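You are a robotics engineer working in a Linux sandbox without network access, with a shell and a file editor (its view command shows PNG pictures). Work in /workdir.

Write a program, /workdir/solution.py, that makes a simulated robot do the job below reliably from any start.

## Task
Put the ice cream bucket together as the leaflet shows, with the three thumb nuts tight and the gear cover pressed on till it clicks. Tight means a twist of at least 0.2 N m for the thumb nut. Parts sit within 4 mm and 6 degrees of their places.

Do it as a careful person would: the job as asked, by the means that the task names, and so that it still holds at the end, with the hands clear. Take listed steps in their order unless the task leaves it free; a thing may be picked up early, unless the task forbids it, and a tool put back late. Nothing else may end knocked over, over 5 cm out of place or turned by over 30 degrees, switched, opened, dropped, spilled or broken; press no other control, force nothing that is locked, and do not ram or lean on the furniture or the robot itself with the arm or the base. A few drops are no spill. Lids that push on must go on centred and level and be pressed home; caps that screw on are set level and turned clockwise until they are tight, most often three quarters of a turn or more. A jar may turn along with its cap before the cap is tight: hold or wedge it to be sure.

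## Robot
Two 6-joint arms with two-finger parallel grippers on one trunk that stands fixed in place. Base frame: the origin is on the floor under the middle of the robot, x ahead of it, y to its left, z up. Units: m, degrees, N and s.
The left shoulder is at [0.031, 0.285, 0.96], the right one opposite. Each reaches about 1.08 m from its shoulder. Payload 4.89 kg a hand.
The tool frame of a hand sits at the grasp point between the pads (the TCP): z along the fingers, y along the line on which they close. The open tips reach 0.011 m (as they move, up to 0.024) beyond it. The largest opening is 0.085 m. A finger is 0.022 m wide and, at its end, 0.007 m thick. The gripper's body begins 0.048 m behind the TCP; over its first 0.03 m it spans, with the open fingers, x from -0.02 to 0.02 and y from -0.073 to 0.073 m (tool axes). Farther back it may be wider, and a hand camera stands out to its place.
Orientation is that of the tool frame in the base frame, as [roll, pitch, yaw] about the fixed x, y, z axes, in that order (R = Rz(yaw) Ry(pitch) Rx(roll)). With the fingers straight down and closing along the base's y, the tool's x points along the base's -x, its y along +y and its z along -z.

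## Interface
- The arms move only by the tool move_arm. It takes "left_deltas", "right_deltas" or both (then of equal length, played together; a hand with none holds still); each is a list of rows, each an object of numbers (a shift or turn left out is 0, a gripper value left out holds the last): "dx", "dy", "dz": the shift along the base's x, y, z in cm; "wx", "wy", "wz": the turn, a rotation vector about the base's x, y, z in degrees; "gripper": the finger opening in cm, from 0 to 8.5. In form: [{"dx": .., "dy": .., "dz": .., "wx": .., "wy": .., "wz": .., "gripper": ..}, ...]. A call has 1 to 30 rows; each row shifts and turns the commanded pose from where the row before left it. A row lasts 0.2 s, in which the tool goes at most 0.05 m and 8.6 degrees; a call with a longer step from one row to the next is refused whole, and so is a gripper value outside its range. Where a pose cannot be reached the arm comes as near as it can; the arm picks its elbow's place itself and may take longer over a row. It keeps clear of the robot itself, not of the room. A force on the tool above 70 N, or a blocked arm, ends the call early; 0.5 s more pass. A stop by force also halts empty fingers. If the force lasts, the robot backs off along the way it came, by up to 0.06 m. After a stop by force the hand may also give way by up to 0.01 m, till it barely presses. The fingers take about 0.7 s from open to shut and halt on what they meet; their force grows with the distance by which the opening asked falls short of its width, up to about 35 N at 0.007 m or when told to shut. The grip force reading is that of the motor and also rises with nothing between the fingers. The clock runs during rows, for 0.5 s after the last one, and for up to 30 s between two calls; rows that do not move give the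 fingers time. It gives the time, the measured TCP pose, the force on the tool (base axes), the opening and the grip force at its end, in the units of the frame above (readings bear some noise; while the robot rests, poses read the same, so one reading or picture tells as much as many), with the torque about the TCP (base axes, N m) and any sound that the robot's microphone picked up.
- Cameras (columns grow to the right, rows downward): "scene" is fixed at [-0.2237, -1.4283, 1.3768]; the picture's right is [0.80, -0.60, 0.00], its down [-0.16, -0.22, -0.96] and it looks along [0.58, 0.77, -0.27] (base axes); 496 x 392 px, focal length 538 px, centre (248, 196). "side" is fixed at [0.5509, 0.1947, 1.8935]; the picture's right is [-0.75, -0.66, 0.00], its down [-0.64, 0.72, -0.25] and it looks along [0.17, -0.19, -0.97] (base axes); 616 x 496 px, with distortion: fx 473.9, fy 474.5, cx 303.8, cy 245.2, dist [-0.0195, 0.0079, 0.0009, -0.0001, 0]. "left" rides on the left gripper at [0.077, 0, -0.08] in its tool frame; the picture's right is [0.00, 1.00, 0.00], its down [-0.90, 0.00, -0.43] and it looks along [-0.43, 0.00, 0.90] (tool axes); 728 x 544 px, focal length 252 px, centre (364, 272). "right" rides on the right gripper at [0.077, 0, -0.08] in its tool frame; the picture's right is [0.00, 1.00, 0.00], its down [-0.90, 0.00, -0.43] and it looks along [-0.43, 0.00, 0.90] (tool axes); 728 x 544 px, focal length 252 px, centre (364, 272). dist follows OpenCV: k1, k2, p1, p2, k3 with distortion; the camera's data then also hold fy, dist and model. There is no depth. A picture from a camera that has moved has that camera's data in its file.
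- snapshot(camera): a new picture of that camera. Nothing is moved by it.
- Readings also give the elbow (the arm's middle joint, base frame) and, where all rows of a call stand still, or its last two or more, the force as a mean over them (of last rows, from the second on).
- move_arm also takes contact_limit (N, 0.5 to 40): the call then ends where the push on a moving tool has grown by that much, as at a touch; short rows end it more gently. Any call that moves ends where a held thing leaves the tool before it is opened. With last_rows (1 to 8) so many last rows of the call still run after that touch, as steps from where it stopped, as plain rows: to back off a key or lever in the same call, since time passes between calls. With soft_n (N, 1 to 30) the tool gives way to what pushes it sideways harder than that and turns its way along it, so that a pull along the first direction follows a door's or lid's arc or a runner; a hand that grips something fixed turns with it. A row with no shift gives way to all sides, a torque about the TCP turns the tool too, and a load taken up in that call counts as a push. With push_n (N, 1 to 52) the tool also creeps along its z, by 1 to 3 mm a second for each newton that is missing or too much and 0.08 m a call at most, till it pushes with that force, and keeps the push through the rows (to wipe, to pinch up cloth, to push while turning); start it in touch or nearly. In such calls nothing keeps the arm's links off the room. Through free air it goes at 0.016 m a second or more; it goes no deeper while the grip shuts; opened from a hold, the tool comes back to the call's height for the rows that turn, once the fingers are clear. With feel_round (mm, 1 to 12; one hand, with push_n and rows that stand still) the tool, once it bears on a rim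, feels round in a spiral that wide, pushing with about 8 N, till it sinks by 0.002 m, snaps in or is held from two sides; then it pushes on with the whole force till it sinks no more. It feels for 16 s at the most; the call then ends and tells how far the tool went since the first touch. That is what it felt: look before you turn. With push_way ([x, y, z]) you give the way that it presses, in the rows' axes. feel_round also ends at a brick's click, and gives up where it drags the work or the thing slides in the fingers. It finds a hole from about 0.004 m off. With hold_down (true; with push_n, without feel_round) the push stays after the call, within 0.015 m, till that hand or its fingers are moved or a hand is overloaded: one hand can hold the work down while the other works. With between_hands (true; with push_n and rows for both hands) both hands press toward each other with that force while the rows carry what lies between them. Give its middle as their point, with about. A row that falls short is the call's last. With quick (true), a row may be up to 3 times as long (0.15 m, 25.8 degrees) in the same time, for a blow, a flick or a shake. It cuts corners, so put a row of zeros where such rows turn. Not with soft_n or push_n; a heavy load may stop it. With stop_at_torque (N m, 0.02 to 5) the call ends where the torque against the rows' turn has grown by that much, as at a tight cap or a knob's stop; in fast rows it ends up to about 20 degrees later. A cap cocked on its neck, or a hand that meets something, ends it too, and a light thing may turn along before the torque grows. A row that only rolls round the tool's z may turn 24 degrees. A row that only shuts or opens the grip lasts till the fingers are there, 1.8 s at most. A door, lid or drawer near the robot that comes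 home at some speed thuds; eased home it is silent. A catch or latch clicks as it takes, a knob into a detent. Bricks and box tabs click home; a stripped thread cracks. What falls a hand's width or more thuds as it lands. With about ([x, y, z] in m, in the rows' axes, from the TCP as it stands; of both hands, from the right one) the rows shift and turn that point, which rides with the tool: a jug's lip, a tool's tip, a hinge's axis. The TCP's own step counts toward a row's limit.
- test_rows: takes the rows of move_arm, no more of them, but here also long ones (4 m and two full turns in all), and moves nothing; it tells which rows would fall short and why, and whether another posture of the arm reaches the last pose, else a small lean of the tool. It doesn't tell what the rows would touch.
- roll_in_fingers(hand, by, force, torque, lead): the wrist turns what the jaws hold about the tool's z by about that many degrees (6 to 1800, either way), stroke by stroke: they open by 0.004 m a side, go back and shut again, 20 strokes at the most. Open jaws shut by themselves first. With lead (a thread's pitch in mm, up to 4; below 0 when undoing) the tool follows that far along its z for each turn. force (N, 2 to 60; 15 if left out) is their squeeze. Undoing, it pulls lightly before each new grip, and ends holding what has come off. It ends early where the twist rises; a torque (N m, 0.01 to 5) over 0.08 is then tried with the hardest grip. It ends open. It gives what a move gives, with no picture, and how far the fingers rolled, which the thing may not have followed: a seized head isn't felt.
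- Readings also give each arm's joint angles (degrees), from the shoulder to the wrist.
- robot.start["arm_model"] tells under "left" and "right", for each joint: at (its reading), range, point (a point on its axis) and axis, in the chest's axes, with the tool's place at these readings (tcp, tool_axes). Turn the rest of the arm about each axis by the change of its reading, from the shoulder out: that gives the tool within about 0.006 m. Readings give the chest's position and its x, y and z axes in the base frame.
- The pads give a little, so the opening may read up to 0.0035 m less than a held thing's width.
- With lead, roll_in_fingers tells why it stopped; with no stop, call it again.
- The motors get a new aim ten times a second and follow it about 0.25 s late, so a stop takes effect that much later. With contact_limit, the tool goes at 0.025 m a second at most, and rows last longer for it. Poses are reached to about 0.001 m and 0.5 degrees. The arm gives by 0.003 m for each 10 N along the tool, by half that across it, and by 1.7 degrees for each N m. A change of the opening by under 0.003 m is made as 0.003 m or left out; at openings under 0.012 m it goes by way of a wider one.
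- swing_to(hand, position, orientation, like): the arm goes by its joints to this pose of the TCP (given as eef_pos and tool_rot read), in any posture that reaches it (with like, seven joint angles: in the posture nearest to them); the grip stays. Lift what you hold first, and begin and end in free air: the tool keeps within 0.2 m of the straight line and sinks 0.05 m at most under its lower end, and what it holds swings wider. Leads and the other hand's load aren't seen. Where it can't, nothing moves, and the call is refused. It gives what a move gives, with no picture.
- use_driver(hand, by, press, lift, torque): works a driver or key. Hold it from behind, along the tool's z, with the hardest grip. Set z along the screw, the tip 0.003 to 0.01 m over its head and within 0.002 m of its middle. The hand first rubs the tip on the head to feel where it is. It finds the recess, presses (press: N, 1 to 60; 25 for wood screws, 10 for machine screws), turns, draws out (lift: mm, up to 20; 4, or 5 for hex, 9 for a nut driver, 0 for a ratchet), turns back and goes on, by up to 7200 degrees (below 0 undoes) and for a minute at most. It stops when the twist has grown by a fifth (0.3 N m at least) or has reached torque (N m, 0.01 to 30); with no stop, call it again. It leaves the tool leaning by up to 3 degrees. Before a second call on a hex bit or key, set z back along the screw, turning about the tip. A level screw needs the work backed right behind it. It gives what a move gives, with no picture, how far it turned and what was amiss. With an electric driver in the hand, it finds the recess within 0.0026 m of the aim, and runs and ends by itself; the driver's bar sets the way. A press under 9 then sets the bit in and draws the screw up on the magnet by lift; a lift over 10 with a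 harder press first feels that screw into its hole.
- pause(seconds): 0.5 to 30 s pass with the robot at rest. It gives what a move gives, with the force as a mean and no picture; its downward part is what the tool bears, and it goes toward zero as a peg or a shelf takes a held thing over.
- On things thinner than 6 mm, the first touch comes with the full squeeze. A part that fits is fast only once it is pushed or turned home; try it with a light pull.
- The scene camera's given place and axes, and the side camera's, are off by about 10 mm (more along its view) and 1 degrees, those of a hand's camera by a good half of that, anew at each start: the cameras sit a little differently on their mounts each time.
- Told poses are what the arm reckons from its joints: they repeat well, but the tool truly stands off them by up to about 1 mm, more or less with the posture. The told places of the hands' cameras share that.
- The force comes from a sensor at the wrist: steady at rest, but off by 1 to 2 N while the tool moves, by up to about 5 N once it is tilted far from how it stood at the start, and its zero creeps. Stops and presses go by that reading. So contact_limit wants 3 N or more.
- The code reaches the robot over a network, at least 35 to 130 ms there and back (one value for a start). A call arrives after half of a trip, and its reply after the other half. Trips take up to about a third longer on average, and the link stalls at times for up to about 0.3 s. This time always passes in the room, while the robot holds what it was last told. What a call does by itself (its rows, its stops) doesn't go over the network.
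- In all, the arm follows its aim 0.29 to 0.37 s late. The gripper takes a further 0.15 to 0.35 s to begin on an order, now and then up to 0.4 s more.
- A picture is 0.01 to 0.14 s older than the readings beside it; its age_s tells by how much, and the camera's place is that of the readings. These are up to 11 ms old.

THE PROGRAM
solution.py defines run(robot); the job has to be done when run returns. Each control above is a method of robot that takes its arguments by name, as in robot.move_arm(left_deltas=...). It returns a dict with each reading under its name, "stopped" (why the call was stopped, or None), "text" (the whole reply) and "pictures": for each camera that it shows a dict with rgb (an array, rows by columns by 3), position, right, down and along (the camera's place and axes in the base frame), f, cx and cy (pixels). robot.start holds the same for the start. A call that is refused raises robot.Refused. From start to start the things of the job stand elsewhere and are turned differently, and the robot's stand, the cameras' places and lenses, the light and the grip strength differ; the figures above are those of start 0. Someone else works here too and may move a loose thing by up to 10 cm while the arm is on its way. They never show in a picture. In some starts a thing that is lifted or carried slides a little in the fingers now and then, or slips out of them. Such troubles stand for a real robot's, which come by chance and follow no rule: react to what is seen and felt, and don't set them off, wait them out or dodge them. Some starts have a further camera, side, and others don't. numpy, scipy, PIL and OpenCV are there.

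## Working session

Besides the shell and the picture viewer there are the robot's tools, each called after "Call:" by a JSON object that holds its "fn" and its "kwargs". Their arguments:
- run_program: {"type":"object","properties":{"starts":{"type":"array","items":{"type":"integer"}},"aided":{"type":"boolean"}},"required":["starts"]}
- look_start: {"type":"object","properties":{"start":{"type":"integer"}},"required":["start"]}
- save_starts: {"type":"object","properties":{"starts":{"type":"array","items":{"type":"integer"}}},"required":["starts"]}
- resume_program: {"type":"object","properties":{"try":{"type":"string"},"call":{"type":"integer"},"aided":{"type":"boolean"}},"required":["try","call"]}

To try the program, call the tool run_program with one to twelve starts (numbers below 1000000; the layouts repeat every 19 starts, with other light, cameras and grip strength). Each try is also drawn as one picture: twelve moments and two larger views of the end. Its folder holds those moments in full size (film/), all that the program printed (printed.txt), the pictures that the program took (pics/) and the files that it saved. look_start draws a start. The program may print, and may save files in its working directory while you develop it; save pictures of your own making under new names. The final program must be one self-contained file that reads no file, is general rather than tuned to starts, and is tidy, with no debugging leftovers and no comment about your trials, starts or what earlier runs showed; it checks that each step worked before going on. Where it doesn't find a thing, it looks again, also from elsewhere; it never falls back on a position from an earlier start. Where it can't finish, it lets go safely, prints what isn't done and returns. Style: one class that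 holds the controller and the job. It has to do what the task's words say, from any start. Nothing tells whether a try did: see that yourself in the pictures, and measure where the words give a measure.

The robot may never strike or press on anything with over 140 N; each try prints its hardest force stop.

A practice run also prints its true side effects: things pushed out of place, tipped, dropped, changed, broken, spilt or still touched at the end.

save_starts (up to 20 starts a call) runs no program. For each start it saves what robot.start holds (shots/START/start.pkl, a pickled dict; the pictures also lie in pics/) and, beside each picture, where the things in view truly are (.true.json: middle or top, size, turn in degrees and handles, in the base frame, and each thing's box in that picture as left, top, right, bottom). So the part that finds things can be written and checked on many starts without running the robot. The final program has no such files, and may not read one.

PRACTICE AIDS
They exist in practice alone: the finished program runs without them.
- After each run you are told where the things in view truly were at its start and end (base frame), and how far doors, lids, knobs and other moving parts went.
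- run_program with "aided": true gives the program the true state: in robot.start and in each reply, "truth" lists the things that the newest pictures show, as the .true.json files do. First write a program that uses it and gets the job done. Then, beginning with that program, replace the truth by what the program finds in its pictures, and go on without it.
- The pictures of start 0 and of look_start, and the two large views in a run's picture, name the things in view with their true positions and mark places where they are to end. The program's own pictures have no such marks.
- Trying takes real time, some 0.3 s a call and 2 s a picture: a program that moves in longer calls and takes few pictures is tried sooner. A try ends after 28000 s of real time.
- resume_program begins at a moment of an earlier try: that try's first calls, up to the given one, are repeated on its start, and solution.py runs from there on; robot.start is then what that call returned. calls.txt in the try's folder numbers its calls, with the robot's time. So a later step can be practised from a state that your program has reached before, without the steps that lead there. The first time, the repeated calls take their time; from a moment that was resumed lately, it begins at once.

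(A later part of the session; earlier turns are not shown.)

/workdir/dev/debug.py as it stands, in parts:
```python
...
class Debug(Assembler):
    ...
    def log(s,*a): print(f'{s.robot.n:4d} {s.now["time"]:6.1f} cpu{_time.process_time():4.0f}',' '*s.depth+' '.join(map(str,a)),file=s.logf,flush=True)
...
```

Call:
{"fn": "run_program", "kwargs": {"starts": [38,39,40,41,43,44,45,46,47,48,49,50], "aided": true}}

```text
start 38: the program ran to its end; ended at 1341 s after 442 calls; force stops 0; side effects: none; picture: runs/016_start38/film.png
truly, at the start (base frame, m): ice cream bucket middle [0.802, -0.027, 0.827], turned -86.0 degrees; cream can middle [0.972, -0.258, 0.797], turned 86.0 degrees; dasher middle [0.814, -0.256, 0.822], turned -167.0 degrees; can lid middle [1.03, -0.455, 0.754], turned -57.0 degrees; gear frame middle [0.855, 0.244, 0.763], turned -92.0 degrees; crown gear middle [0.649, 0.295, 0.751], turned -29.0 degrees; bucket crank middle [0.663, -0.405, 0.802], turned -100.0 degrees; gear cover middle [0.787, -0.459, 0.773], turned -41.0 degrees; thumb nut middle [0.633, 0.027, 0.748], turned 9.0 degrees; thumb nut middle [0.634, 0.111, 0.748], turned 32.0 degrees; thumb nut middle [0.641, 0.426, 0.748], turned 74.0 degrees; crank rest middle [0.668, -0.374, 0.792], turned -100.0 degrees
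truly, at the end (base frame, m): ice cream bucket middle [0.681, -0.121, 0.827], turned -84.0 degrees; cream can middle [0.682, -0.134, 0.813], turned 123.0 degrees; dasher middle [0.681, -0.133, 0.842], turned -84.0 degrees; can lid middle [0.681, -0.134, 0.875], turned -36.0 degrees; gear frame middle [0.68, -0.128, 0.915], turned -84.0 degrees; crown gear middle [0.68, -0.133, 0.915], turned -64.0 degrees; bucket crank middle [0.691, -0.236, 0.896], turned -84.0 degrees; gear cover middle [0.681, -0.133, 0.937], turned -83.0 degrees; thumb nut middle [0.794, -0.151, 0.912], turned 60.0 degrees; thumb nut middle [0.67, -0.021, 0.912], turned -8.0 degrees; thumb nut middle [0.576, -0.174, 0.912], turned -68.0 degrees; crank rest middle [0.668, -0.374, 0.792], turned -100.0 degrees
the dasher slipped out of the fingers; trying again
the lid slipped out of the fingers; trying again
the lid slipped out of the fingers; trying again
the frame is not where it was; trying again
the cover slipped out of the fingers; trying again
built 11 t 1341 cpu 91 calls 442

start 39: the program ran to its end; ended at 1457 s after 513 calls; force stops 0; side effects: none; picture: runs/016_start39/film.png
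truly, at the start (base frame, m): ice cream bucket middle [0.801, -0.056, 0.827], turned -179.0 degrees; cream can middle [1.063, -0.201, 0.797], turned 156.0 degrees; dasher middle [0.839, -0.302, 0.822], turned -145.0 degrees; can lid middle [0.869, -0.465, 0.754], turned 166.0 degrees; gear frame middle [0.856, 0.214, 0.763], turned -92.0 degrees; crown gear middle [0.668, 0.368, 0.751], turned -53.0 degrees; bucket crank middle [0.631, -0.427, 0.802], turned -96.0 degrees; gear cover middle [0.605, -0.178, 0.773], turned -19.0 degrees; thumb nut middle [0.824, 0.455, 0.748], turned -174.0 degrees; thumb nut middle [0.652, 0.176, 0.748], turned -38.0 degrees; thumb nut middle [0.604, 0.021, 0.748], turned -19.0 degrees; crank rest middle [0.634, -0.395, 0.792], turned -96.0 degrees
truly, at the end (base frame, m): ice cream bucket middle [0.704, -0.012, 0.827], turned -178.0 degrees; cream can middle [0.692, -0.013, 0.813], turned 170.0 degrees; dasher middle [0.692, -0.014, 0.843], turned -179.0 degrees; can lid middle [0.692, -0.014, 0.875], turned -158.0 degrees; gear frame middle [0.697, -0.013, 0.915], turned -178.0 degrees; crown gear middle [0.692, -0.013, 0.915], turned -71.0 degrees; bucket crank middle [0.591, -0.016, 0.896], turned -178.0 degrees; gear cover middle [0.692, -0.014, 0.937], turned -179.0 degrees; thumb nut middle [0.659, 0.095, 0.912], turned 78.0 degrees; thumb nut middle [0.666, -0.123, 0.912], turned -146.0 degrees; thumb nut middle [0.805, -0.009, 0.912], turned -60.0 degrees; crank rest middle [0.634, -0.395, 0.792], turned -96.0 degrees
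the can does not show in the fingers as it should; trying again
the can does not show in the fingers as it should
the lid slipped out of the fingers; trying again
the frame does not show in the fingers as it should; trying again
the frame slipped out of the fingers
the nut is not where it was; trying again
the bucket is not where it was; trying again
the gear slipped out of the fingers; trying again
built 11 t 1457 cpu 92 calls 513

start 40: the program ran to its end; ended at 417 s after 188 calls; force stops 0; side effects: none; picture: runs/016_start40/film.png
truly, at the start (base frame, m): ice cream bucket middle [0.724, -0.104, 0.827], turned -94.0 degrees; cream can middle [0.953, -0.277, 0.797], turned 33.0 degrees; dasher middle [0.779, -0.322, 0.822], turned -146.0 degrees; can lid middle [0.987, -0.469, 0.754], turned -100.0 degrees; gear frame middle [0.831, 0.21, 0.763], turned 0.0 degrees; crown gear middle [0.636, 0.424, 0.751], turned -76.0 degrees; bucket crank middle [0.639, -0.418, 0.802], turned -91.0 degrees; gear cover middle [0.75, -0.491, 0.773], turned -43.0 degrees; thumb nut middle [0.618, 0.211, 0.748], turned 128.0 degrees; thumb nut middle [0.719, 0.048, 0.748], turned -174.0 degrees; thumb nut middle [0.823, 0.375, 0.748], turned 123.0 degrees; crank rest middle [0.64, -0.387, 0.792], turned -91.0 degrees
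truly, at the end (base frame, m): ice cream bucket middle [0.688, -0.101, 0.827], turned -92.0 degrees; cream can middle [0.844, -0.393, 0.788], turned 165.0 degrees; dasher middle [0.779, -0.322, 0.823], turned -146.0 degrees; can lid middle [0.987, -0.469, 0.754], turned -100.0 degrees; gear frame middle [0.831, 0.21, 0.763], turned 0.0 degrees; crown gear middle [0.636, 0.424, 0.751], turned -76.0 degrees; bucket crank middle [0.639, -0.418, 0.802], turned -91.0 degrees; gear cover middle [0.75, -0.491, 0.773], turned -43.0 degrees; thumb nut middle [0.618, 0.211, 0.748], turned 128.0 degrees; thumb nut middle [0.719, 0.048, 0.748], turned -174.0 degrees; thumb nut middle [0.823, 0.375, 0.748], turned 123.0 degrees; crank rest middle [0.64, -0.387, 0.792], turned -91.0 degrees
the can slipped out of the fingers; trying again
the can is lost. Not done: can, dasher, lid, frame, nut, nut, nut, gear, crank, cover
built 1 t 417 cpu 54 calls 188

start 41: the program ran to its end; ended at 1278 s after 381 calls; force stops 0; side effects: none; picture: runs/016_start41/film.png
truly, at the start (base frame, m): ice cream bucket middle [0.77, -0.097, 0.827], turned -28.0 degrees; cream can middle [1.056, -0.253, 0.797], turned 118.0 degrees; dasher middle [1.026, -0.104, 0.822], turned -92.0 degrees; can lid middle [0.923, -0.47, 0.754], turned 105.0 degrees; gear frame middle [0.915, 0.258, 0.763], turned -93.0 degrees; crown gear middle [0.718, 0.353, 0.751], turned -148.0 degrees; bucket crank middle [0.792, -0.38, 0.766], turned -88.0 degrees; gear cover middle [0.75, -0.577, 0.773], turned -42.0 degrees; thumb nut middle [0.752, 0.136, 0.748], turned 81.0 degrees; thumb nut middle [0.706, 0.189, 0.748], turned 17.0 degrees; thumb nut middle [0.657, 0.19, 0.748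], turned -172.0 degrees
truly, at the end (base frame, m): ice cream bucket middle [0.732, -0.058, 0.827], turned -26.0 degrees; cream can middle [0.743, -0.065, 0.813], turned 139.0 degrees; dasher middle [0.742, -0.064, 0.843], turned -27.0 degrees; can lid middle [0.742, -0.064, 0.875], turned 138.0 degrees; gear frame middle [0.738, -0.061, 0.915], turned -27.0 degrees; crown gear middle [0.743, -0.063, 0.915], turned -172.0 degrees; bucket crank middle [0.833, -0.11, 0.896], turned -27.0 degrees; gear cover middle [0.742, -0.063, 0.937], turned -27.0 degrees; thumb nut middle [0.817, 0.021, 0.912], turned 55.0 degrees; thumb nut middle [0.72, -0.175, 0.912], turned -92.0 degrees; thumb nut middle [0.641, -0.013, 0.912], turned 145.0 degrees; crank rest middle [0.703, -0.411, 0.792], turned -90.0 degrees
the crank slipped out of the fingers; trying again
built 11 t 1278 cpu 81 calls 381

start 43: the program ran to its end; ended at 1162 s after 364 calls; force stops 0; side effects: none; picture: runs/016_start43/film.png
truly, at the start (base frame, m): ice cream bucket middle [0.786, -0.09, 0.827], turned -146.0 degrees; cream can middle [1.093, -0.221, 0.797], turned 69.0 degrees; dasher middle [0.805, -0.321, 0.822], turned -82.0 degrees; can lid middle [0.945, -0.477, 0.754], turned -46.0 degrees; gear frame middle [0.879, 0.259, 0.763], turned -177.0 degrees; crown gear middle [0.701, 0.194, 0.751], turned -120.0 degrees; bucket crank middle [0.699, -0.444, 0.802], turned -86.0 degrees; gear cover middle [0.745, -0.591, 0.773], turned 179.0 degrees; thumb nut middle [0.703, 0.433, 0.748], turned 36.0 degrees; thumb nut middle [0.662, 0.264, 0.748], turned -23.0 degrees; thumb nut middle [0.837, 0.428, 0.748], turned -120.0 degrees; crank rest middle [0.697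, -0.413, 0.792], turned -86.0 degrees
truly, at the end (base frame, m): ice cream bucket middle [0.752, -0.03, 0.827], turned -141.0 degrees; cream can middle [0.742, -0.038, 0.813], turned 71.0 degrees; dasher middle [0.742, -0.037, 0.842], turned -141.0 degrees; can lid middle [0.742, -0.038, 0.875], turned -9.0 degrees; gear frame middle [0.746, -0.035, 0.915], turned -140.0 degrees; crown gear middle [0.743, -0.038, 0.915], turned -139.0 degrees; bucket crank middle [0.664, -0.104, 0.896], turned -141.0 degrees; gear cover middle [0.742, -0.038, 0.937], turned -138.0 degrees; thumb nut middle [0.651, 0.028, 0.912], turned -36.0 degrees; thumb nut middle [0.789, -0.141, 0.912], turned -57.0 degrees; thumb nut middle [0.83, 0.034, 0.912], turned -170.0 degrees; crank rest middle [0.698, -0.413, 0.792], turned -86.0 degrees
the bucket is not where it was; trying again
built 11 t 1162 cpu 76 calls 364

start 44: the program ran to its end; ended at 1226 s after 412 calls; force stops 0; side effects: none; picture: runs/016_start44/film.png
truly, at the start (base frame, m): ice cream bucket middle [0.847, -0.126, 0.827], turned -88.0 degrees; cream can middle [0.963, -0.351, 0.797], turned -81.0 degrees; dasher middle [0.721, -0.321, 0.822], turned 169.0 degrees; can lid middle [0.979, -0.546, 0.754], turned 114.0 degrees; gear frame middle [0.899, 0.147, 0.763], turned -11.0 degrees; crown gear middle [0.758, 0.36, 0.751], turned 54.0 degrees; bucket crank middle [0.68, -0.498, 0.802], turned -90.0 degrees; gear cover middle [0.79, -0.56, 0.773], turned 110.0 degrees; thumb nut middle [0.705, 0.029, 0.748], turned -88.0 degrees; thumb nut middle [0.664, -0.053, 0.748], turned 105.0 degrees; thumb nut middle [0.722, 0.173, 0.748], turned -117.0 degrees; crank rest middle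 [0.68, -0.467, 0.792], turned -90.0 degrees
truly, at the end (base frame, m): ice cream bucket middle [0.73, -0.046, 0.827], turned -89.0 degrees; cream can middle [0.73, -0.058, 0.813], turned -51.0 degrees; dasher middle [0.729, -0.056, 0.842], turned -89.0 degrees; can lid middle [0.73, -0.057, 0.875], turned 145.0 degrees; gear frame middle [0.729, -0.052, 0.915], turned -89.0 degrees; crown gear middle [0.729, -0.057, 0.915], turned 20.0 degrees; bucket crank middle [0.73, -0.161, 0.896], turned -90.0 degrees; gear cover middle [0.729, -0.057, 0.937], turned -88.0 degrees; thumb nut middle [0.621, -0.089, 0.912], turned -134.0 degrees; thumb nut middle [0.84, -0.085, 0.912], turned 77.0 degrees; thumb nut middle [0.728, 0.055, 0.912], turned -161.0 degrees; crank rest middle [0.68, -0.467, 0.792], turned -90.0 degrees
built 11 t 1226 cpu 84 calls 412

start 45: the program ran to its end; ended at 546 s after 286 calls; force stops 0; side effects: none; picture: runs/016_start45/film.png
truly, at the start (base frame, m): ice cream bucket middle [0.817, -0.054, 0.827], turned 0.0 degrees; cream can middle [0.875, -0.344, 0.797], turned 86.0 degrees; dasher middle [0.741, -0.343, 0.822], turned -75.0 degrees; can lid middle [1.112, -0.413, 0.754], turned -95.0 degrees; gear frame middle [0.835, 0.247, 0.763], turned 74.0 degrees; crown gear middle [0.631, 0.24, 0.751], turned -113.0 degrees; bucket crank middle [0.982, -0.224, 0.766], turned 2.0 degrees; gear cover middle [0.789, -0.482, 0.773], turned 37.0 degrees; thumb nut middle [0.663, 0.023, 0.748], turned 173.0 degrees; thumb nut middle [0.648, 0.133, 0.748], turned -98.0 degrees; thumb nut middle [0.651, 0.362, 0.748], turned -122.0 degrees
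truly, at the end (base frame, m): ice cream bucket middle [0.682, -0.033, 0.827], turned 2.0 degrees; cream can middle [0.693, -0.033, 0.813], turned 116.0 degrees; dasher middle [0.694, -0.034, 0.842], turned 2.0 degrees; can lid middle [1.167, -0.415, 0.754], turned -95.0 degrees; gear frame middle [0.835, 0.247, 0.763], turned 74.0 degrees; crown gear middle [0.631, 0.24, 0.751], turned -113.0 degrees; bucket crank middle [0.926, -0.276, 0.766], turned 2.0 degrees; gear cover middle [0.789, -0.482, 0.773], turned 37.0 degrees; thumb nut middle [0.699, 0.175, 0.748], turned 173.0 degrees; thumb nut middle [0.648, 0.133, 0.748], turned -98.0 degrees; thumb nut middle [0.651, 0.362, 0.748], turned -122.0 degrees; crank rest middle [0.653, -0.461, 0.792], turned -90.0 degrees
the lid is not where it was; trying again
the crank met something on its way down; trying again
the crank met something on its way down
the crank slipped out of the fingers; trying again
the crank slipped out of the fingers; trying again
the lid could not be fitted. Not done: lid, frame, nut, nut, nut, gear, crank, cover
built 3 t 546 cpu 83 calls 286

start 46: the program ran to its end; ended at 1513 s after 527 calls; force stops 0; side effects: none; picture: runs/016_start46/film.png
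truly, at the start (base frame, m): ice cream bucket middle [0.859, -0.045, 0.827], turned -101.0 degrees; cream can middle [1.098, -0.243, 0.797], turned -156.0 degrees; dasher middle [0.927, -0.28, 0.822], turned 131.0 degrees; can lid middle [0.835, -0.518, 0.754], turned -4.0 degrees; gear frame middle [0.839, 0.247, 0.763], turned -89.0 degrees; crown gear middle [0.664, 0.349, 0.751], turned 89.0 degrees; bucket crank middle [0.661, -0.199, 0.766], turned 75.0 degrees; gear cover middle [0.803, -0.372, 0.773], turned -103.0 degrees; thumb nut middle [0.683, 0.038, 0.748], turned 1.0 degrees; thumb nut middle [0.722, 0.485, 0.748], turned -106.0 degrees; thumb nut middle [0.721, 0.427, 0.748], turned -22.0 degrees; crank rest middle [0.703, -0.361, 0.792], turned -90.0 degrees
truly, at the end (base frame, m): ice cream bucket middle [0.743, -0.032, 0.827], turned -95.0 degrees; cream can middle [0.743, -0.044, 0.813], turned -124.0 degrees; dasher middle [0.744, -0.044, 0.842], turned 85.0 degrees; can lid middle [0.743, -0.043, 0.875], turned 36.0 degrees; gear frame middle [0.744, -0.039, 0.915], turned -95.0 degrees; crown gear middle [0.744, -0.044, 0.915], turned 55.0 degrees; bucket crank middle [0.735, -0.145, 0.896], turned -94.0 degrees; gear cover middle [0.743, -0.044, 0.937], turned -94.0 degrees; thumb nut middle [0.849, -0.082, 0.912], turned -40.0 degrees; thumb nut middle [0.631, -0.064, 0.912], turned -172.0 degrees; thumb nut middle [0.752, 0.069, 0.912], turned -88.0 degrees; crank rest middle [0.703, -0.361, 0.792], turned -90.0 degrees
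the bucket is not where it was; trying again
the bucket is not where it was; trying again
the nut is not where it was; trying again
the bucket is not where it was; trying again
the bucket is not where it was; trying again
built 11 t 1513 cpu 103 calls 527

start 47: the program ran to its end; ended at 1514 s after 545 calls; force stops 0; side effects: none; picture: runs/016_start47/film.png
truly, at the start (base frame, m): ice cream bucket middle [0.833, -0.028, 0.827], turned -1.0 degrees; cream can middle [1.02, -0.301, 0.797], turned -151.0 degrees; dasher middle [0.77, -0.286, 0.822], turned -51.0 degrees; can lid middle [0.99, -0.461, 0.754], turned 46.0 degrees; gear frame middle [0.813, 0.262, 0.763], turned 96.0 degrees; crown gear middle [0.663, 0.444, 0.751], turned 9.0 degrees; bucket crank middle [0.662, -0.14, 0.766], turned 92.0 degrees; gear cover middle [0.801, -0.453, 0.773], turned 34.0 degrees; thumb nut middle [0.645, 0.073, 0.748], turned -171.0 degrees; thumb nut middle [0.651, 0.012, 0.748], turned -86.0 degrees; thumb nut middle [0.639, 0.13, 0.748], turned 84.0 degrees; crank rest middle [0.653, -0.361, 0.792], turned -90.0 degrees
truly, at the end (base frame, m): ice cream bucket middle [0.698, -0.086, 0.827], turned 0.0 degrees; cream can middle [0.709, -0.086, 0.813], turned -135.0 degrees; dasher middle [0.709, -0.086, 0.843], turned 0.0 degrees; can lid middle [0.71, -0.086, 0.875], turned 76.0 degrees; gear frame middle [0.704, -0.085, 0.915], turned 0.0 degrees; crown gear middle [0.709, -0.085, 0.915], turned -36.0 degrees; bucket crank middle [0.704, -0.588, 0.752], turned 35.0 degrees; gear cover middle [0.8, -0.4, 0.773], turned 30.0 degrees; thumb nut middle [0.597, -0.086, 0.912], turned 174.0 degrees; thumb nut middle [0.739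, 0.023, 0.912], turned -91.0 degrees; thumb nut middle [0.739, -0.195, 0.912], turned -34.0 degrees; crank rest middle [0.653, -0.361, 0.792], turned -90.0 degrees
the nut slipped out of the fingers; trying again
the nut is not where it was; trying again
the nut slipped out of the fingers; trying again
the crank slipped out of the fingers; trying again
the cover slipped out of the fingers; trying again
the cover slipped out of the fingers; trying again
the cover slipped out of the fingers; trying again
the crank could not be fitted. Not done: crank, cover
built 9 t 1514 cpu 110 calls 545

start 48: the program ran to its end; ended at 1224 s after 404 calls; force stops 0; side effects: none; picture: runs/016_start48/film.png
truly, at the start (base frame, m): ice cream bucket middle [0.83, -0.013, 0.827], turned 0.0 degrees; cream can middle [0.944, -0.296, 0.797], turned -110.0 degrees; dasher middle [0.64, -0.23, 0.822], turned -91.0 degrees; can lid middle [0.786, -0.269, 0.754], turned 155.0 degrees; gear frame middle [0.834, 0.262, 0.763], turned -94.0 degrees; crown gear middle [0.631, 0.293, 0.751], turned -157.0 degrees; bucket crank middle [0.652, -0.083, 0.766], turned 75.0 degrees; gear cover middle [0.897, -0.485, 0.773], turned 48.0 degrees; thumb nut middle [0.673, 0.195, 0.748], turned 79.0 degrees; thumb nut middle [0.729, 0.43, 0.748], turned -152.0 degrees; thumb nut middle [0.625, -0.006, 0.748], turned 163.0 degrees; crank rest middle [0.653, -0.361, 0.792], turned -90.0 degrees
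truly, at the end (base frame, m): ice cream bucket middle [0.691, -0.011, 0.827], turned 2.0 degrees; cream can middle [0.704, -0.011, 0.813], turned -94.0 degrees; dasher middle [0.703, -0.012, 0.843], turned 2.0 degrees; can lid middle [0.703, -0.011, 0.875], turned 172.0 degrees; gear frame middle [0.697, -0.011, 0.915], turned 2.0 degrees; crown gear middle [0.702, -0.011, 0.915], turned 173.0 degrees; bucket crank middle [0.805, -0.008, 0.896], turned 1.0 degrees; gear cover middle [0.702, -0.011, 0.937], turned 3.0 degrees; thumb nut middle [0.729, 0.099, 0.912], turned 32.0 degrees; thumb nut middle [0.736, -0.119, 0.912], turned 132.0 degrees; thumb nut middle [0.59, -0.015, 0.912], turned 132.0 degrees; crank rest middle [0.653, -0.361, 0.792], turned -90.0 degrees
the bucket is not where it was; trying again
built 11 t 1224 cpu 83 calls 404

start 49: the program ran to its end; ended at 1006 s after 434 calls; force stops 0; side effects: none; picture: runs/016_start49/film.png
truly, at the start (base frame, m): ice cream bucket middle [0.801, -0.001, 0.827], turned 1.0 degrees; cream can middle [0.865, -0.256, 0.797], turned -81.0 degrees; dasher middle [0.65, -0.249, 0.822], turned 30.0 degrees; can lid middle [1.026, -0.262, 0.754], turned 46.0 degrees; gear frame middle [0.836, 0.294, 0.763], turned -85.0 degrees; crown gear middle [0.63, 0.398, 0.751], turned 101.0 degrees; bucket crank middle [0.635, -0.429, 0.802], turned -87.0 degrees; gear cover middle [0.756, -0.388, 0.773], turned -96.0 degrees; thumb nut middle [0.597, 0.247, 0.748], turned -74.0 degrees; thumb nut middle [0.637, 0.041, 0.748], turned 154.0 degrees; thumb nut middle [0.647, 0.329, 0.748], turned -111.0 degrees; crank rest middle [0.633, -0.398, 0.792], turned -87.0 degrees
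truly, at the end (base frame, m): ice cream bucket middle [0.701, -0.003, 0.827], turned 0.0 degrees; cream can middle [0.713, -0.003, 0.813], turned -63.0 degrees; dasher middle [0.712, -0.002, 0.842], turned 0.0 degrees; can lid middle [0.712, -0.003, 0.875], turned 63.0 degrees; gear frame middle [0.707, -0.002, 0.915], turned 0.0 degrees; crown gear middle [0.63, 0.398, 0.751], turned 101.0 degrees; bucket crank middle [0.635, -0.429, 0.802], turned -87.0 degrees; gear cover middle [0.756, -0.388, 0.773], turned -96.0 degrees; thumb nut middle [0.591, 0.266, 0.754], turned 17.0 degrees; thumb nut middle [0.742, 0.107, 0.912], turned 142.0 degrees; thumb nut middle [0.647, 0.329, 0.748], turned -111.0 degrees; crank rest middle [0.633, -0.398, 0.792], turned -87.0 degrees
the lid slipped out of the fingers; trying again
the nut slipped out of the fingers; trying again
the nut slipped out of the fingers; trying again
the nut is not where it was; trying again
the nut is lost. Not done: nut, nut, gear, crank, cover
built 6 t 1006 cpu 74 calls 434

start 50: the program ran to its end; ended at 1445 s after 500 calls; force stops 0; side effects: none; picture: runs/016_start50/film.png
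truly, at the start (base frame, m): ice cream bucket middle [0.736, 0.058, 0.827], turned -177.0 degrees; cream can middle [0.974, -0.261, 0.797], turned -37.0 degrees; dasher middle [0.725, -0.146, 0.822], turned 111.0 degrees; can lid middle [1.001, -0.458, 0.754], turned -28.0 degrees; gear frame middle [0.846, 0.438, 0.763], turned 93.0 degrees; crown gear middle [0.635, 0.388, 0.751], turned -52.0 degrees; bucket crank middle [0.72, -0.345, 0.802], turned -100.0 degrees; gear cover middle [0.992, -0.066, 0.773], turned -28.0 degrees; thumb nut middle [0.777, 0.255, 0.748], turned -136.0 degrees; thumb nut middle [0.663, 0.264, 0.748], turned -164.0 degrees; thumb nut middle [0.646, 0.47, 0.748], turned -158.0 degrees
truly, at the end (base frame, m): ice cream bucket middle [0.735, 0.063, 0.827], turned -174.0 degrees; cream can middle [0.723, 0.062, 0.813], turned 2.0 degrees; dasher middle [0.723, 0.062, 0.842], turned -174.0 degrees; can lid middle [0.723, 0.061, 0.875], turned 7.0 degrees; gear frame middle [0.729, 0.062, 0.915], turned -174.0 degrees; crown gear middle [0.723, 0.062, 0.915], turned -85.0 degrees; bucket crank middle [0.621, 0.05, 0.896], turned -173.0 degrees; gear cover middle [0.724, 0.062, 0.937], turned -174.0 degrees; thumb nut middle [0.706, -0.05, 0.912], turned -114.0 degrees; thumb nut middle [0.835, 0.073, 0.912], turned 153.0 degrees; thumb nut middle [0.682, 0.167, 0.912], turned 87.0 degrees
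the bucket is not where it was; trying again
the bucket is not where it was; trying again
the gear slipped out of the fingers; trying again
built 11 t 1445 cpu 90 calls 500
```

```bash
cd /workdir && for s in 38 39 40 41 45 47 49 50; do echo "== $s"; grep -B3 "slipped" runs/016_start$s/log.txt | grep -v "^--" | sed 's/cpu *[0-9]* *//' | cut -c1-190; done
```

```text
== 38
  78  185.4 move_arm r 1  [ 814.9 -255.9  896. ] gap 9.6 F [-0.4  0.1  0.9] 
  78  185.4 > lift 0.05
  79  187.0 move_arm r 9  [ 815.  -255.8  945.6] gap 0.0 F [0.  0.3 0.2] stopped in row 6 (right hand): the held thing left the tool; the commanded pose is now the measured one
  79  187.0 !! Mishap the dasher slipped out of the fingers
 118  256.9 LOAD 0.76/336 moved [-0.1  0.  -0.6] [ 0. -0. -0.] lid err [ 0.4 -0.4  0.2] lean 0.0/0
 118  256.9 > insert None 105.0
 119  258.6 move_arm r 20  [1024.1 -453.8  979.7] gap 0.0 F [-0.3  0.1  0.3] stopped in row 4 (right hand): the held thing left the tool; the commanded pose is now the measured one
 119  258.6 !! Mishap the lid slipped out of the fingers
 134  284.5 LOAD 0.77/335 moved [-0.6 -0.1 -0.2] [-0.  -0.1  0. ] lid err [ 0.9 -0.1  0.7] lean 0.1/0
 134  284.5 > insert None 105.0
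 135  287.1 move_arm r 20  [ 908.3 -348.   990. ] gap 0.0 F [0.4 0.6 0.1] stopped in row 9 (right hand): the held thing left the tool; the commanded pose is now the measured one heard: thud
 135  287.1 !! Mishap the lid slipped out of the fingers
 377 1224.1 move_arm r 1  [ 788.8 -459.1  813.7] gap 17.5 F [0.1 1.1 3.9] 
 377 1224.1 > lift
 378 1225.8 move_arm r 9  [ 788.2 -458.6  861.4] gap 0.0 F [-0.5  0.7 -0.5] stopped in row 7 (right hand): the held thing left the tool; the commanded pose is now the measured one
 378 1225.8 !! Mishap the cover slipped out of the fingers
== 39
 161  331.8 LOAD 0.85/318 moved [-0.4 -0.   0. ] [-0.1 -0.2 -0. ] lid err [ 0.   0.  -0.1] lean 0.2/0
 161  331.8 > insert None 210.0
 162  335.1 move_arm r 21  [ 765.  -197.1  988.2] gap 0.0 F [-0.3 -0.2  0.5] stopped in row 12 (right hand): the held thing left the tool; the commanded pose is now the measured one heard: t
 162  335.1 !! Mishap the lid slipped out of the fingers
 206  410.0 > free_hand
 206  410.0 > put_away
 207  417.0 move_arm l 30 {'contact_limit': 12} [855.1 209.7 953.2] gap 0.0 F [0.1 0.  0.1] 
 207  417.0 !! Mishap the frame slipped out of the fingers
 411 1261.1 LOAD 0.81/91 moved [-0.4  0.   0.1] [-0.1  0.2 -0. ] gear err [ 0.3  0.4 -0.4] lean 0.2/0
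 411 1261.1 > insert None 150.0
 412 1263.7 move_arm l 20  [676.6 243.3 995.9] gap 0.0 F [ 0.2  0.6 -0.2] stopped in row 9 (left hand): the held thing left the tool; the commanded pose is now the measured one heard: thud
 412 1263.7 !! Mishap the gear slipped out of the fingers
== 40
  83  196.2 LOAD 0.93/204 moved [-1.3 -0.7  0.1] [ 0.1 -0.4  0. ] can err [ 1.5 -1.  -0.7] lean 0.3/0
  83  196.2 > insert None 105.0
  84  198.6 move_arm r 17  [ 848.9 -266.6 1054.4] gap 0.0 F [0. 0. 0.] stopped in row 7 (right hand): the held thing left the tool; the commanded pose is now the measured one heard: thud
  84  198.6 !! Mishap the can slipped out of the fingers
== 41
 311 1146.2 move_arm r 1  [ 790.  -334.4  796.4] gap 8.8 F [-0.5  1.3  2.6] 
 311 1146.2 > lift 0.05
 312 1147.7 move_arm r 9  [ 790.1 -334.4  842.1] gap 0.0 F [-0.2  1.3  2.3] stopped in row 5 (right hand): the held thing left the tool; the commanded pose is now the measured one
 312 1147.7 !! Mishap the crank slipped out of the fingers
== 45
 192  385.0 move_arm r 1  [ 872.3 -277.3  791.1] gap 8.4 F [-0.4  0.   0.9] 
 192  385.0 > lift
 193  386.4 move_arm r 9  [ 872.3 -277.2  841.8] gap 0.0 F [-0.8  0.5  0.5] stopped in row 6 (right hand): the held thing left the tool; the commanded pose is now the measured one
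 193  386.4 !! Mishap the crank slipped out of the fingers
 244  469.8 LOAD 0.55/73 moved [-0.5  0.4  0. ] [ 0.  -0.1  0.1] crank err [-1.2  0.6  0.1] dyaw -0.7 lean 28.2/29
 244  469.8 > set_down
 245  472.6 move_arm r 14  [ 872.5 -277.5  830.3] gap 0.0 F [-1.6 -0.6  0.8] stopped in row 12 (right hand): the held thing left the tool; the commanded pose is now the measured one
 245  472.6 !! Mishap the crank slipped out of the fingers
== 47
  40  113.3 LOAD 0.61/72 moved [-0.8  0.1 -0.1] [-0.1 -0.3 -0. ] nut err [ 0.3  1.1 -0.4] lean 0.4/0
  40  113.3 > set_down
  41  114.9 move_arm l 19  [651.5  13.9 932.5] gap 0.0 F [ 0.2  0.8 -0.3] stopped in row 4 (left hand): the held thing left the tool; the commanded pose is now the measured one
  41  114.9 !! Mishap the nut slipped out of the fingers
 232  466.3 move_arm l 1  [713.5  93.8 768.7] gap 26.4 F [ 0.1  0.1 -0.3] 
 232  466.3 > lift 0.05
 233  467.8 move_arm l 9  [713.5  93.8 813.4] gap 0.0 F [-0.3  0.4 -0.9] stopped in row 5 (left hand): the held thing left the tool; the commanded pose is now the measured one
 233  467.8 !! Mishap the nut slipped out of the fingers
 393 1232.7 LOAD 0.71/88 moved [-0.6  0.8 -0.1] [-0.   0.3  0.4] crank err [-1.2 -0.8 -0.1] dyaw 0.4 lean 29.1/29
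 393 1232.7 > insert None 0.0
 394 1236.0 move_arm r 27  [ 673.1 -533.1 1021.9] gap 0.0 F [ 0.2 -0.3 -0.5] stopped in row 7 (right hand): the held thing left the tool; the commanded pose is now the measured one heard: th
 394 1236.0 !! Mishap the crank slipped out of the fingers
 425 1293.3 move_arm r 1  [ 775.4 -424.3  813.4] gap 17.2 F [1.4 2.2 3.9] 
 425 1293.3 > lift
 426 1294.7 move_arm r 9  [ 774.3 -425.   853.6] gap 0.0 F [ 0.6  0.7 -0.4] stopped in row 5 (right hand): the held thing left the tool; the commanded pose is now the measured one
 426 1294.7 !! Mishap the cover slipped out of the fingers
 439 1318.9 move_arm r 1  [ 774.7 -424.3  813.5] gap 17.2 F [1.1 2.7 4.7] 
 439 1318.9 > lift
 440 1320.9 move_arm r 9  [ 774.7 -424.3  861.2] gap 0.0 F [ 0.   0.8 -0.5] stopped in row 8 (right hand): the held thing left the tool; the commanded pose is now the measured one
 440 1320.9 !! Mishap the cover slipped out of the fingers
 471 1377.1 LOAD 0.94/123 moved [-0.1 -0.2 -0.1] [ 0.1 -0.1  0. ] cover err [0.  1.1 0.3] dyaw -30.0 lean 0.0/0
 471 1377.1 > set_down
 472 1379.5 move_arm r 15  [ 799.2 -400.2 1006.5] gap 0.0 F [-0.5  0.3 -0.2] stopped in row 7 (right hand): the held thing left the tool; the commanded pose is now the measured one heard: th
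 472 1379.5 !! Mishap the cover slipped out of the fingers
== 49
 123  261.3 move_arm r 1  [1020.6 -263.5  780.3] gap 30.5 F [ 0.6 -0.2  1.3] 
 123  261.3 > lift 0.05
 124  263.3 move_arm r 9  [1020.9 -263.4  830.7] gap 0.0 F [ 0.6 -0.1  0.6] stopped in row 9 (right hand): the held thing left the tool; the commanded pose is now the measured one
 124  263.3 !! Mishap the lid slipped out of the fingers
 209  398.7 move_arm l 1  [650.  200.9 768.7] gap 27.1 F [0.2 0.4 0.5] 
 209  398.7 > lift 0.05
 210  400.3 move_arm l 9  [649.2 201.1 818.1] gap 0.0 F [-0.4  0.4  0. ] stopped in row 6 (left hand): the held thing left the tool; the commanded pose is now the measured one
 210  400.3 !! Mishap the nut slipped out of the fingers
 250  628.8 move_arm l 1  [595.4 246.4 769. ] gap 27.6 F [0.5 0.3 0.6] 
 250  628.8 > lift 0.05
 251  630.4 move_arm l 9  [595.5 246.7 819.3] gap 0.0 F [ 0.5  0.4 -0.4] stopped in row 6 (left hand): the held thing left the tool; the commanded pose is now the measured one
 251  630.4 !! Mishap the nut slipped out of the fingers
== 50
 363 1185.2 LOAD 0.77/170 moved [0.1 0.3 0.1] [-0.   0.3  0. ] gear err [ 1.1 -0.1 -0.5] lean 0.6/0
 363 1185.2 > insert None 150.0
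 364 1186.8 move_arm l 19  [635.6 388.3 979.6] gap 0.0 F [-1.   0.5  0.2] stopped in row 5 (left hand): the held thing left the tool; the commanded pose is now the measured one heard: thud
 364 1186.8 !! Mishap the gear slipped out of the fingers
```

```bash
cd /workdir && cat > dev/lg.sh <<'E'
#!/bin/bash
# lg.sh run from to : compact log
awk -v a=$2 -v b=$3 '$1>=a && $1<=b' runs/$1/log.txt | sed 's/ *[0-9.]* cpu *[0-9]* */ /; s/; the commanded pose is now the measured one//; s/  */ /g' | grep -v " view [0-9]" | cut -c1-${W:-170}
E
chmod +x dev/lg.sh; grep -h "^ *[0-9].*\(> fit\|> shift\|> take\|!!\|> find\|> put\)" runs/016_start45/log.txt | sed 's/ *[0-9.]* cpu *[0-9]* */ /' | cut -c1-100 | tail -45; dev/lg.sh 016_start45 165 186
```

```text
  59 > find_again bucket
  63 > fit can None
  63 > take can right tilt 0 cost 36
  93 > fit dasher None
  93 > take dasher right tilt 0 cost 30
 117 > fit lid None
 117 > shift_aside lid
 117 > take lid right tilt 40 cost 93
 121 !! Mishap the lid is not where it was
 123 > find_again lid
 127 > fit lid None
 127 > shift_aside lid
 127 > take crank right tilt 29 cost 38
 140 !! Mishap the crank met something on its way down
 140 > put_away
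 146 !! Mishap the crank met something on its way down
 149 > find_again crank
 153 > fit lid None
 153 > shift_aside lid
 153 > take crank right tilt 29 cost 34
 169 > fit lid None
 169 > shift_aside lid
 169 > take crank right tilt 28 cost 33
 185 > fit lid None
 185 > shift_aside lid
 185 > take crank right tilt 28 cost 33
 193 !! Mishap the crank slipped out of the fingers
 195 > find_again crank
 199 > fit lid None
 199 > shift_aside lid
 199 > take crank right tilt 29 cost 33
 217 > fit lid None
 217 > shift_aside lid
 217 > take crank right tilt 28 cost 33
 235 > fit lid None
 235 > shift_aside lid
 235 > take crank right tilt 28 cost 33
 245 !! Mishap the crank slipped out of the fingers
 247 > find_again crank
 251 > fit lid None
 251 > shift_aside lid
 251 > take crank right tilt 29 cost 33
 267 > fit lid None
 267 > shift_aside lid
 267 > take crank right tilt 28 cost 33
 165 move_arm r 11 {'contact_limit': 5} [ 872.8 -277.9 795.3] gap 8.4 F [-1.4 -0.7 -1.1] 
 166 move_arm r 9 {'contact_limit': 4} [ 872.1 -278.6 790.7] gap 8.4 F [-0.6 -0.5 0.3] stopped in row 5 (right hand): the force on the tool changed by as much as was aske
 166 > let_go
 167 move_arm r 1 [ 872.1 -278.6 790.7] gap 22.3 F [-1.1 -0.6 0.2] 
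 168 move_arm r 8 [ 872. -278.4 835.8] gap 22.3 F [-0.9 -0.6 -0.5] 
 169 CHECK 0.79/250 True moved [-0.7 -0.3 1.7] crank err [-0.8 -0.1 0.1] dyaw -0.3 lean 28.3/29
 169 > fit lid None
 169 > shift_aside lid
 169 > take crank right tilt 28 cost 33
 170 move_arm r 9 [ 871.8 -277.9 974.7] gap 30.4 F [-1.7 -0.2 -0.4] 
 171 CHECK 0.45/232 True moved [ 1.1 0.2 -0.5] crank err [0.1 0.1 0.3] dyaw -0.3 lean 28.7/29
 172 move_arm r 10 [ 872. -278. 842.] gap 30.4 F [-1.9 -0.8 0.4] 
 173 CHECK 0.75/235 True moved [-0.6 -0. 0.3] crank err [-0.4 0.1 0.5] dyaw -0.4 lean 28.6/29
 174 move_arm r 15 {'contact_limit': 6} [ 872. -277.9 791.2] gap 30.4 F [-1.6 -0.7 0.8] 
 175 CHECK 0.61/237 True moved [-0.8 -0.2 0.7] crank err [-1.1 -0.1 0.3] dyaw -0.4 lean 28.1/29
 176 move_arm r 1 [ 872.1 -277.8 791.3] gap 8.9 F [-1.7 -0.3 0.8] 
 176 > lift
 177 move_arm r 9 [ 871.9 -277.9 841.1] gap 8.4 F [-1.2 -0.5 -1.6] 
 178 LOAD 0.58/73 moved [-0.4 0.3 0.1] [ 0. -0.1 0.1] crank err [-1.1 0.5 -0.6] dyaw -0.5 lean 28.1/29
 178 > set_down
 179 move_arm r 14 [ 871.9 -277.9 829.5] gap 8.4 F [-1.4 -0.7 -0.8] 
 180 LOAD 0.60/73 moved [-0.1 0.1 0.1] [-0. 0. -0.1] crank err [-0.7 1.2 -0.3] dyaw -0.2 lean 29.1/30
 181 move_arm r 11 {'contact_limit': 5} [ 871.8 -277.7 796. ] gap 8.4 F [-1.3 -0.2 -1.4] 
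 182 move_arm r 10 {'contact_limit': 4} [ 872.1 -277.1 791.8] gap 8.4 F [-1.2 0.1 0.5] stopped in row 5 (right hand): the force on the tool changed by as much as was aske
 182 > let_go
 183 move_arm r 1 [ 872.2 -277.1 791.7] gap 22.3 F [-1.8 0.1 0.4] 
 184 move_arm r 8 [ 872.2 -277.3 836.5] gap 22.3 F [-1.4 -0.4 -0.2] 
 185 CHECK 0.79/257 True moved [-0.3 0.6 2.7] crank err [-1.2 0.3 0.3] dyaw -0.2 lean 27.9/29
 185 > fit lid None
 185 > shift_aside lid
 185 > take crank right tilt 28 cost 33
 186 move_arm r 9 [ 871.8 -278.3 975.2] gap 30.4 F [-0.7 -0.3 -0.1] 
```

View /workdir/runs/016_start45/film.png

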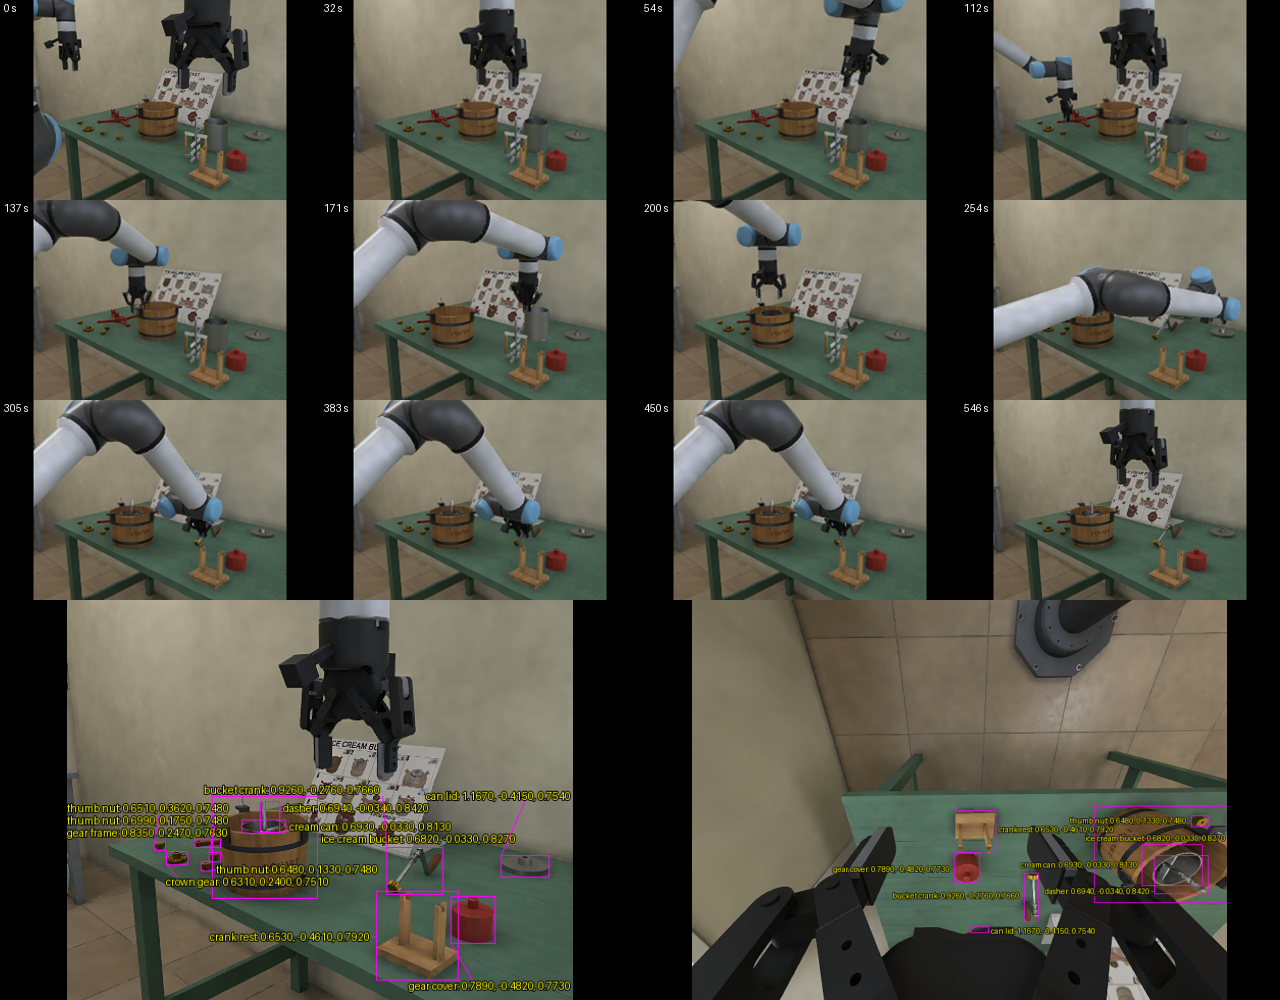

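```bash
cd /workdir && for s in 39 43 46 48 50; do echo "== $s"; grep -B2 "!! Mishap.*\(bucket is not\|does not show\)" runs/016_start$s/log.txt | grep -v "^--" | sed 's/ *[0-9.]* cpu *[0-9]* */ /; s/  */ /g' | cut -c1-260; done
```

```text
== 39
 87 view 87 settled [-0. 0. -0.1]
 87 LOAD 0.03/205 moved [0. 0. 0.] [0. 0. 0.] can err [ 0.5 6. 26. ] lean 0.2/6
 87 !! Mishap the can does not show in the fingers as it should
 91 view 91 settled [ 0. 0. -0.1]
 91 LOAD 0.04/206 moved [0. 0. 0.] [0. 0. 0.] can err [ 0.6 6.5 26.7] lean 0.3/6
 91 !! Mishap the can does not show in the fingers as it should
 206 view 206 settled [-0.4 0.5 0.2]
 206 LOAD 0.06/957 moved [0. 0. 0.] [0. 0. 0.] frame err [-1.1 -0.2 49.8] dyaw 2.4 lean 0.9/0
 206 !! Mishap the frame does not show in the fingers as it should
 318 LOAD 0.66/42 moved [0. 0. 0.1] [-0. 0.8 0. ] nut err [-2.5 1.3 4.2] lean 1.5/0
 318 ASM buc 0.10/255 can 0.00/0 das 0.17/65 lid 0.26/53 fra 0.29/707 nut 0.06/26 moved [0. 0. 0.7] [-0.2 0.2 -0. ] bucket err [ 1.2 -1.2 0.5] dyaw 1.4 lean 0.0/0
 318 !! Mishap the bucket is not where it was
== 43
 175 LOAD 0.76/73 moved [-0. -0.1 -0. ] [ 0. -0.1 0. ] nut err [ 0.6 -0.4 0.1] lean 0.4/1
 175 ASM buc 0.16/316 can 0.00/0 das 0.20/71 lid 0.24/61 fra 0.19/676 moved [-0. -0. -0.] [-0. 0.1 0. ] bucket err [-0.8 1.7 0.5] dyaw 0.3 lean 0.0/0
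 175 !! Mishap the bucket is not where it was
== 46
 188 LOAD 0.81/1028 moved [ 0.1 -0. -0. ] [ 0.1 -0. -0. ] frame err [ 1.3 -1.3 0.3] dyaw 0.3 lean 0.4/1
 188 ASM buc 0.09/357 can 0.24/36 das 0.00/0 lid 0.20/118 moved [ 0. -0. 0.5] [-0. -0.1 -0. ] bucket err [-1.6 2.4 0.5] dyaw 0.4 lean 0.0/0
 188 !! Mishap the bucket is not where it was
 246 LOAD 0.74/42 moved [-0. 0.1 -0. ] [ 0. -0.3 -0. ] nut err [-1.6 1.5 0.6] lean 0.6/0
 246 ASM buc 0.17/322 can 0.00/0 das 0.19/67 lid 0.13/62 fra 0.20/680 moved [-0. 0. 0.1] [-0. -0.1 0. ] bucket err [-0.2 -1.6 0.5] dyaw 0.2 lean 0.0/0
 246 !! Mishap the bucket is not where it was
 338 view 338 settled [ 0.5 -0.3 0.4]
 338 ASM buc 0.15/643 can 0.54/56 das 0.22/53 lid 0.17/73 fra 0.17/648 nut 0.00/0 moved [-0. 0. -0.3] [-0.2 -0.1 -0. ] bucket err [ 0.3 -5.9 0.5] dyaw -0.8 lean 0.0/0
 338 !! Mishap the bucket is not where it was
 439 LOAD 0.42/78 moved [ 0. -0. -0.1] [-0. 0.1 -0. ] crank err [-0.8 2.7 -1.4] dyaw -0.1 lean 0.4/0
 439 ASM buc 0.11/336 can 0.00/0 das 0.24/28 lid 0.14/69 fra 0.20/381 nut 0.11/67 nut 0.00/0 nut 0.26/67 gea 0.36/94 moved [-0. -0. -0.3] [-0.3 -0.1 -0. ] bucket err [ 0.7 -0.4 0.5] dyaw 0.4 lean 0.0/0
 439 !! Mishap the bucket is not where it was
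== 48
 172 LOAD 0.73/904 moved [-0. 0. 0.1] [-0. -0.1 0. ] frame err [ 2.8 0.5 -0.3] dyaw -0.3 lean 0.2/0
 172 ASM buc 0.11/380 can 0.31/44 das 0.00/0 lid 0.16/108 moved [ 0. -0. 0.7] [0.1 0. 0. ] bucket err [-2.3 -0.8 0.5] dyaw 0.4 lean 0.0/0
 172 !! Mishap the bucket is not where it was
== 50
 155 LOAD 0.65/70 moved [-0.3 -0. -0.1] [ 0. -0.5 -0. ] nut err [-0.8 1.6 -0.2] lean 0.7/1
 155 ASM buc 0.19/297 can 0.00/0 das 0.17/65 lid 0.06/57 fra 0.25/626 moved [-0. -0. -0.] [-0. -0. 0.] bucket err [2.4 2.2 0.5] dyaw -0.5 lean 0.0/0
 155 !! Mishap the bucket is not where it was
 293 view 293 settled [-0.2 0.2 -0.1]
 293 ASM buc 0.30/565 can 0.12/27 das 0.04/41 lid 0.15/50 fra 0.13/516 nut 0.04/75 nut 0.00/0 moved [0. 0. 0.2] [-0. 0. -0.] bucket err [-0.5 -3.6 0.5] dyaw -2.1 lean 0.0/0
 293 !! Mishap the bucket is not where it was
```

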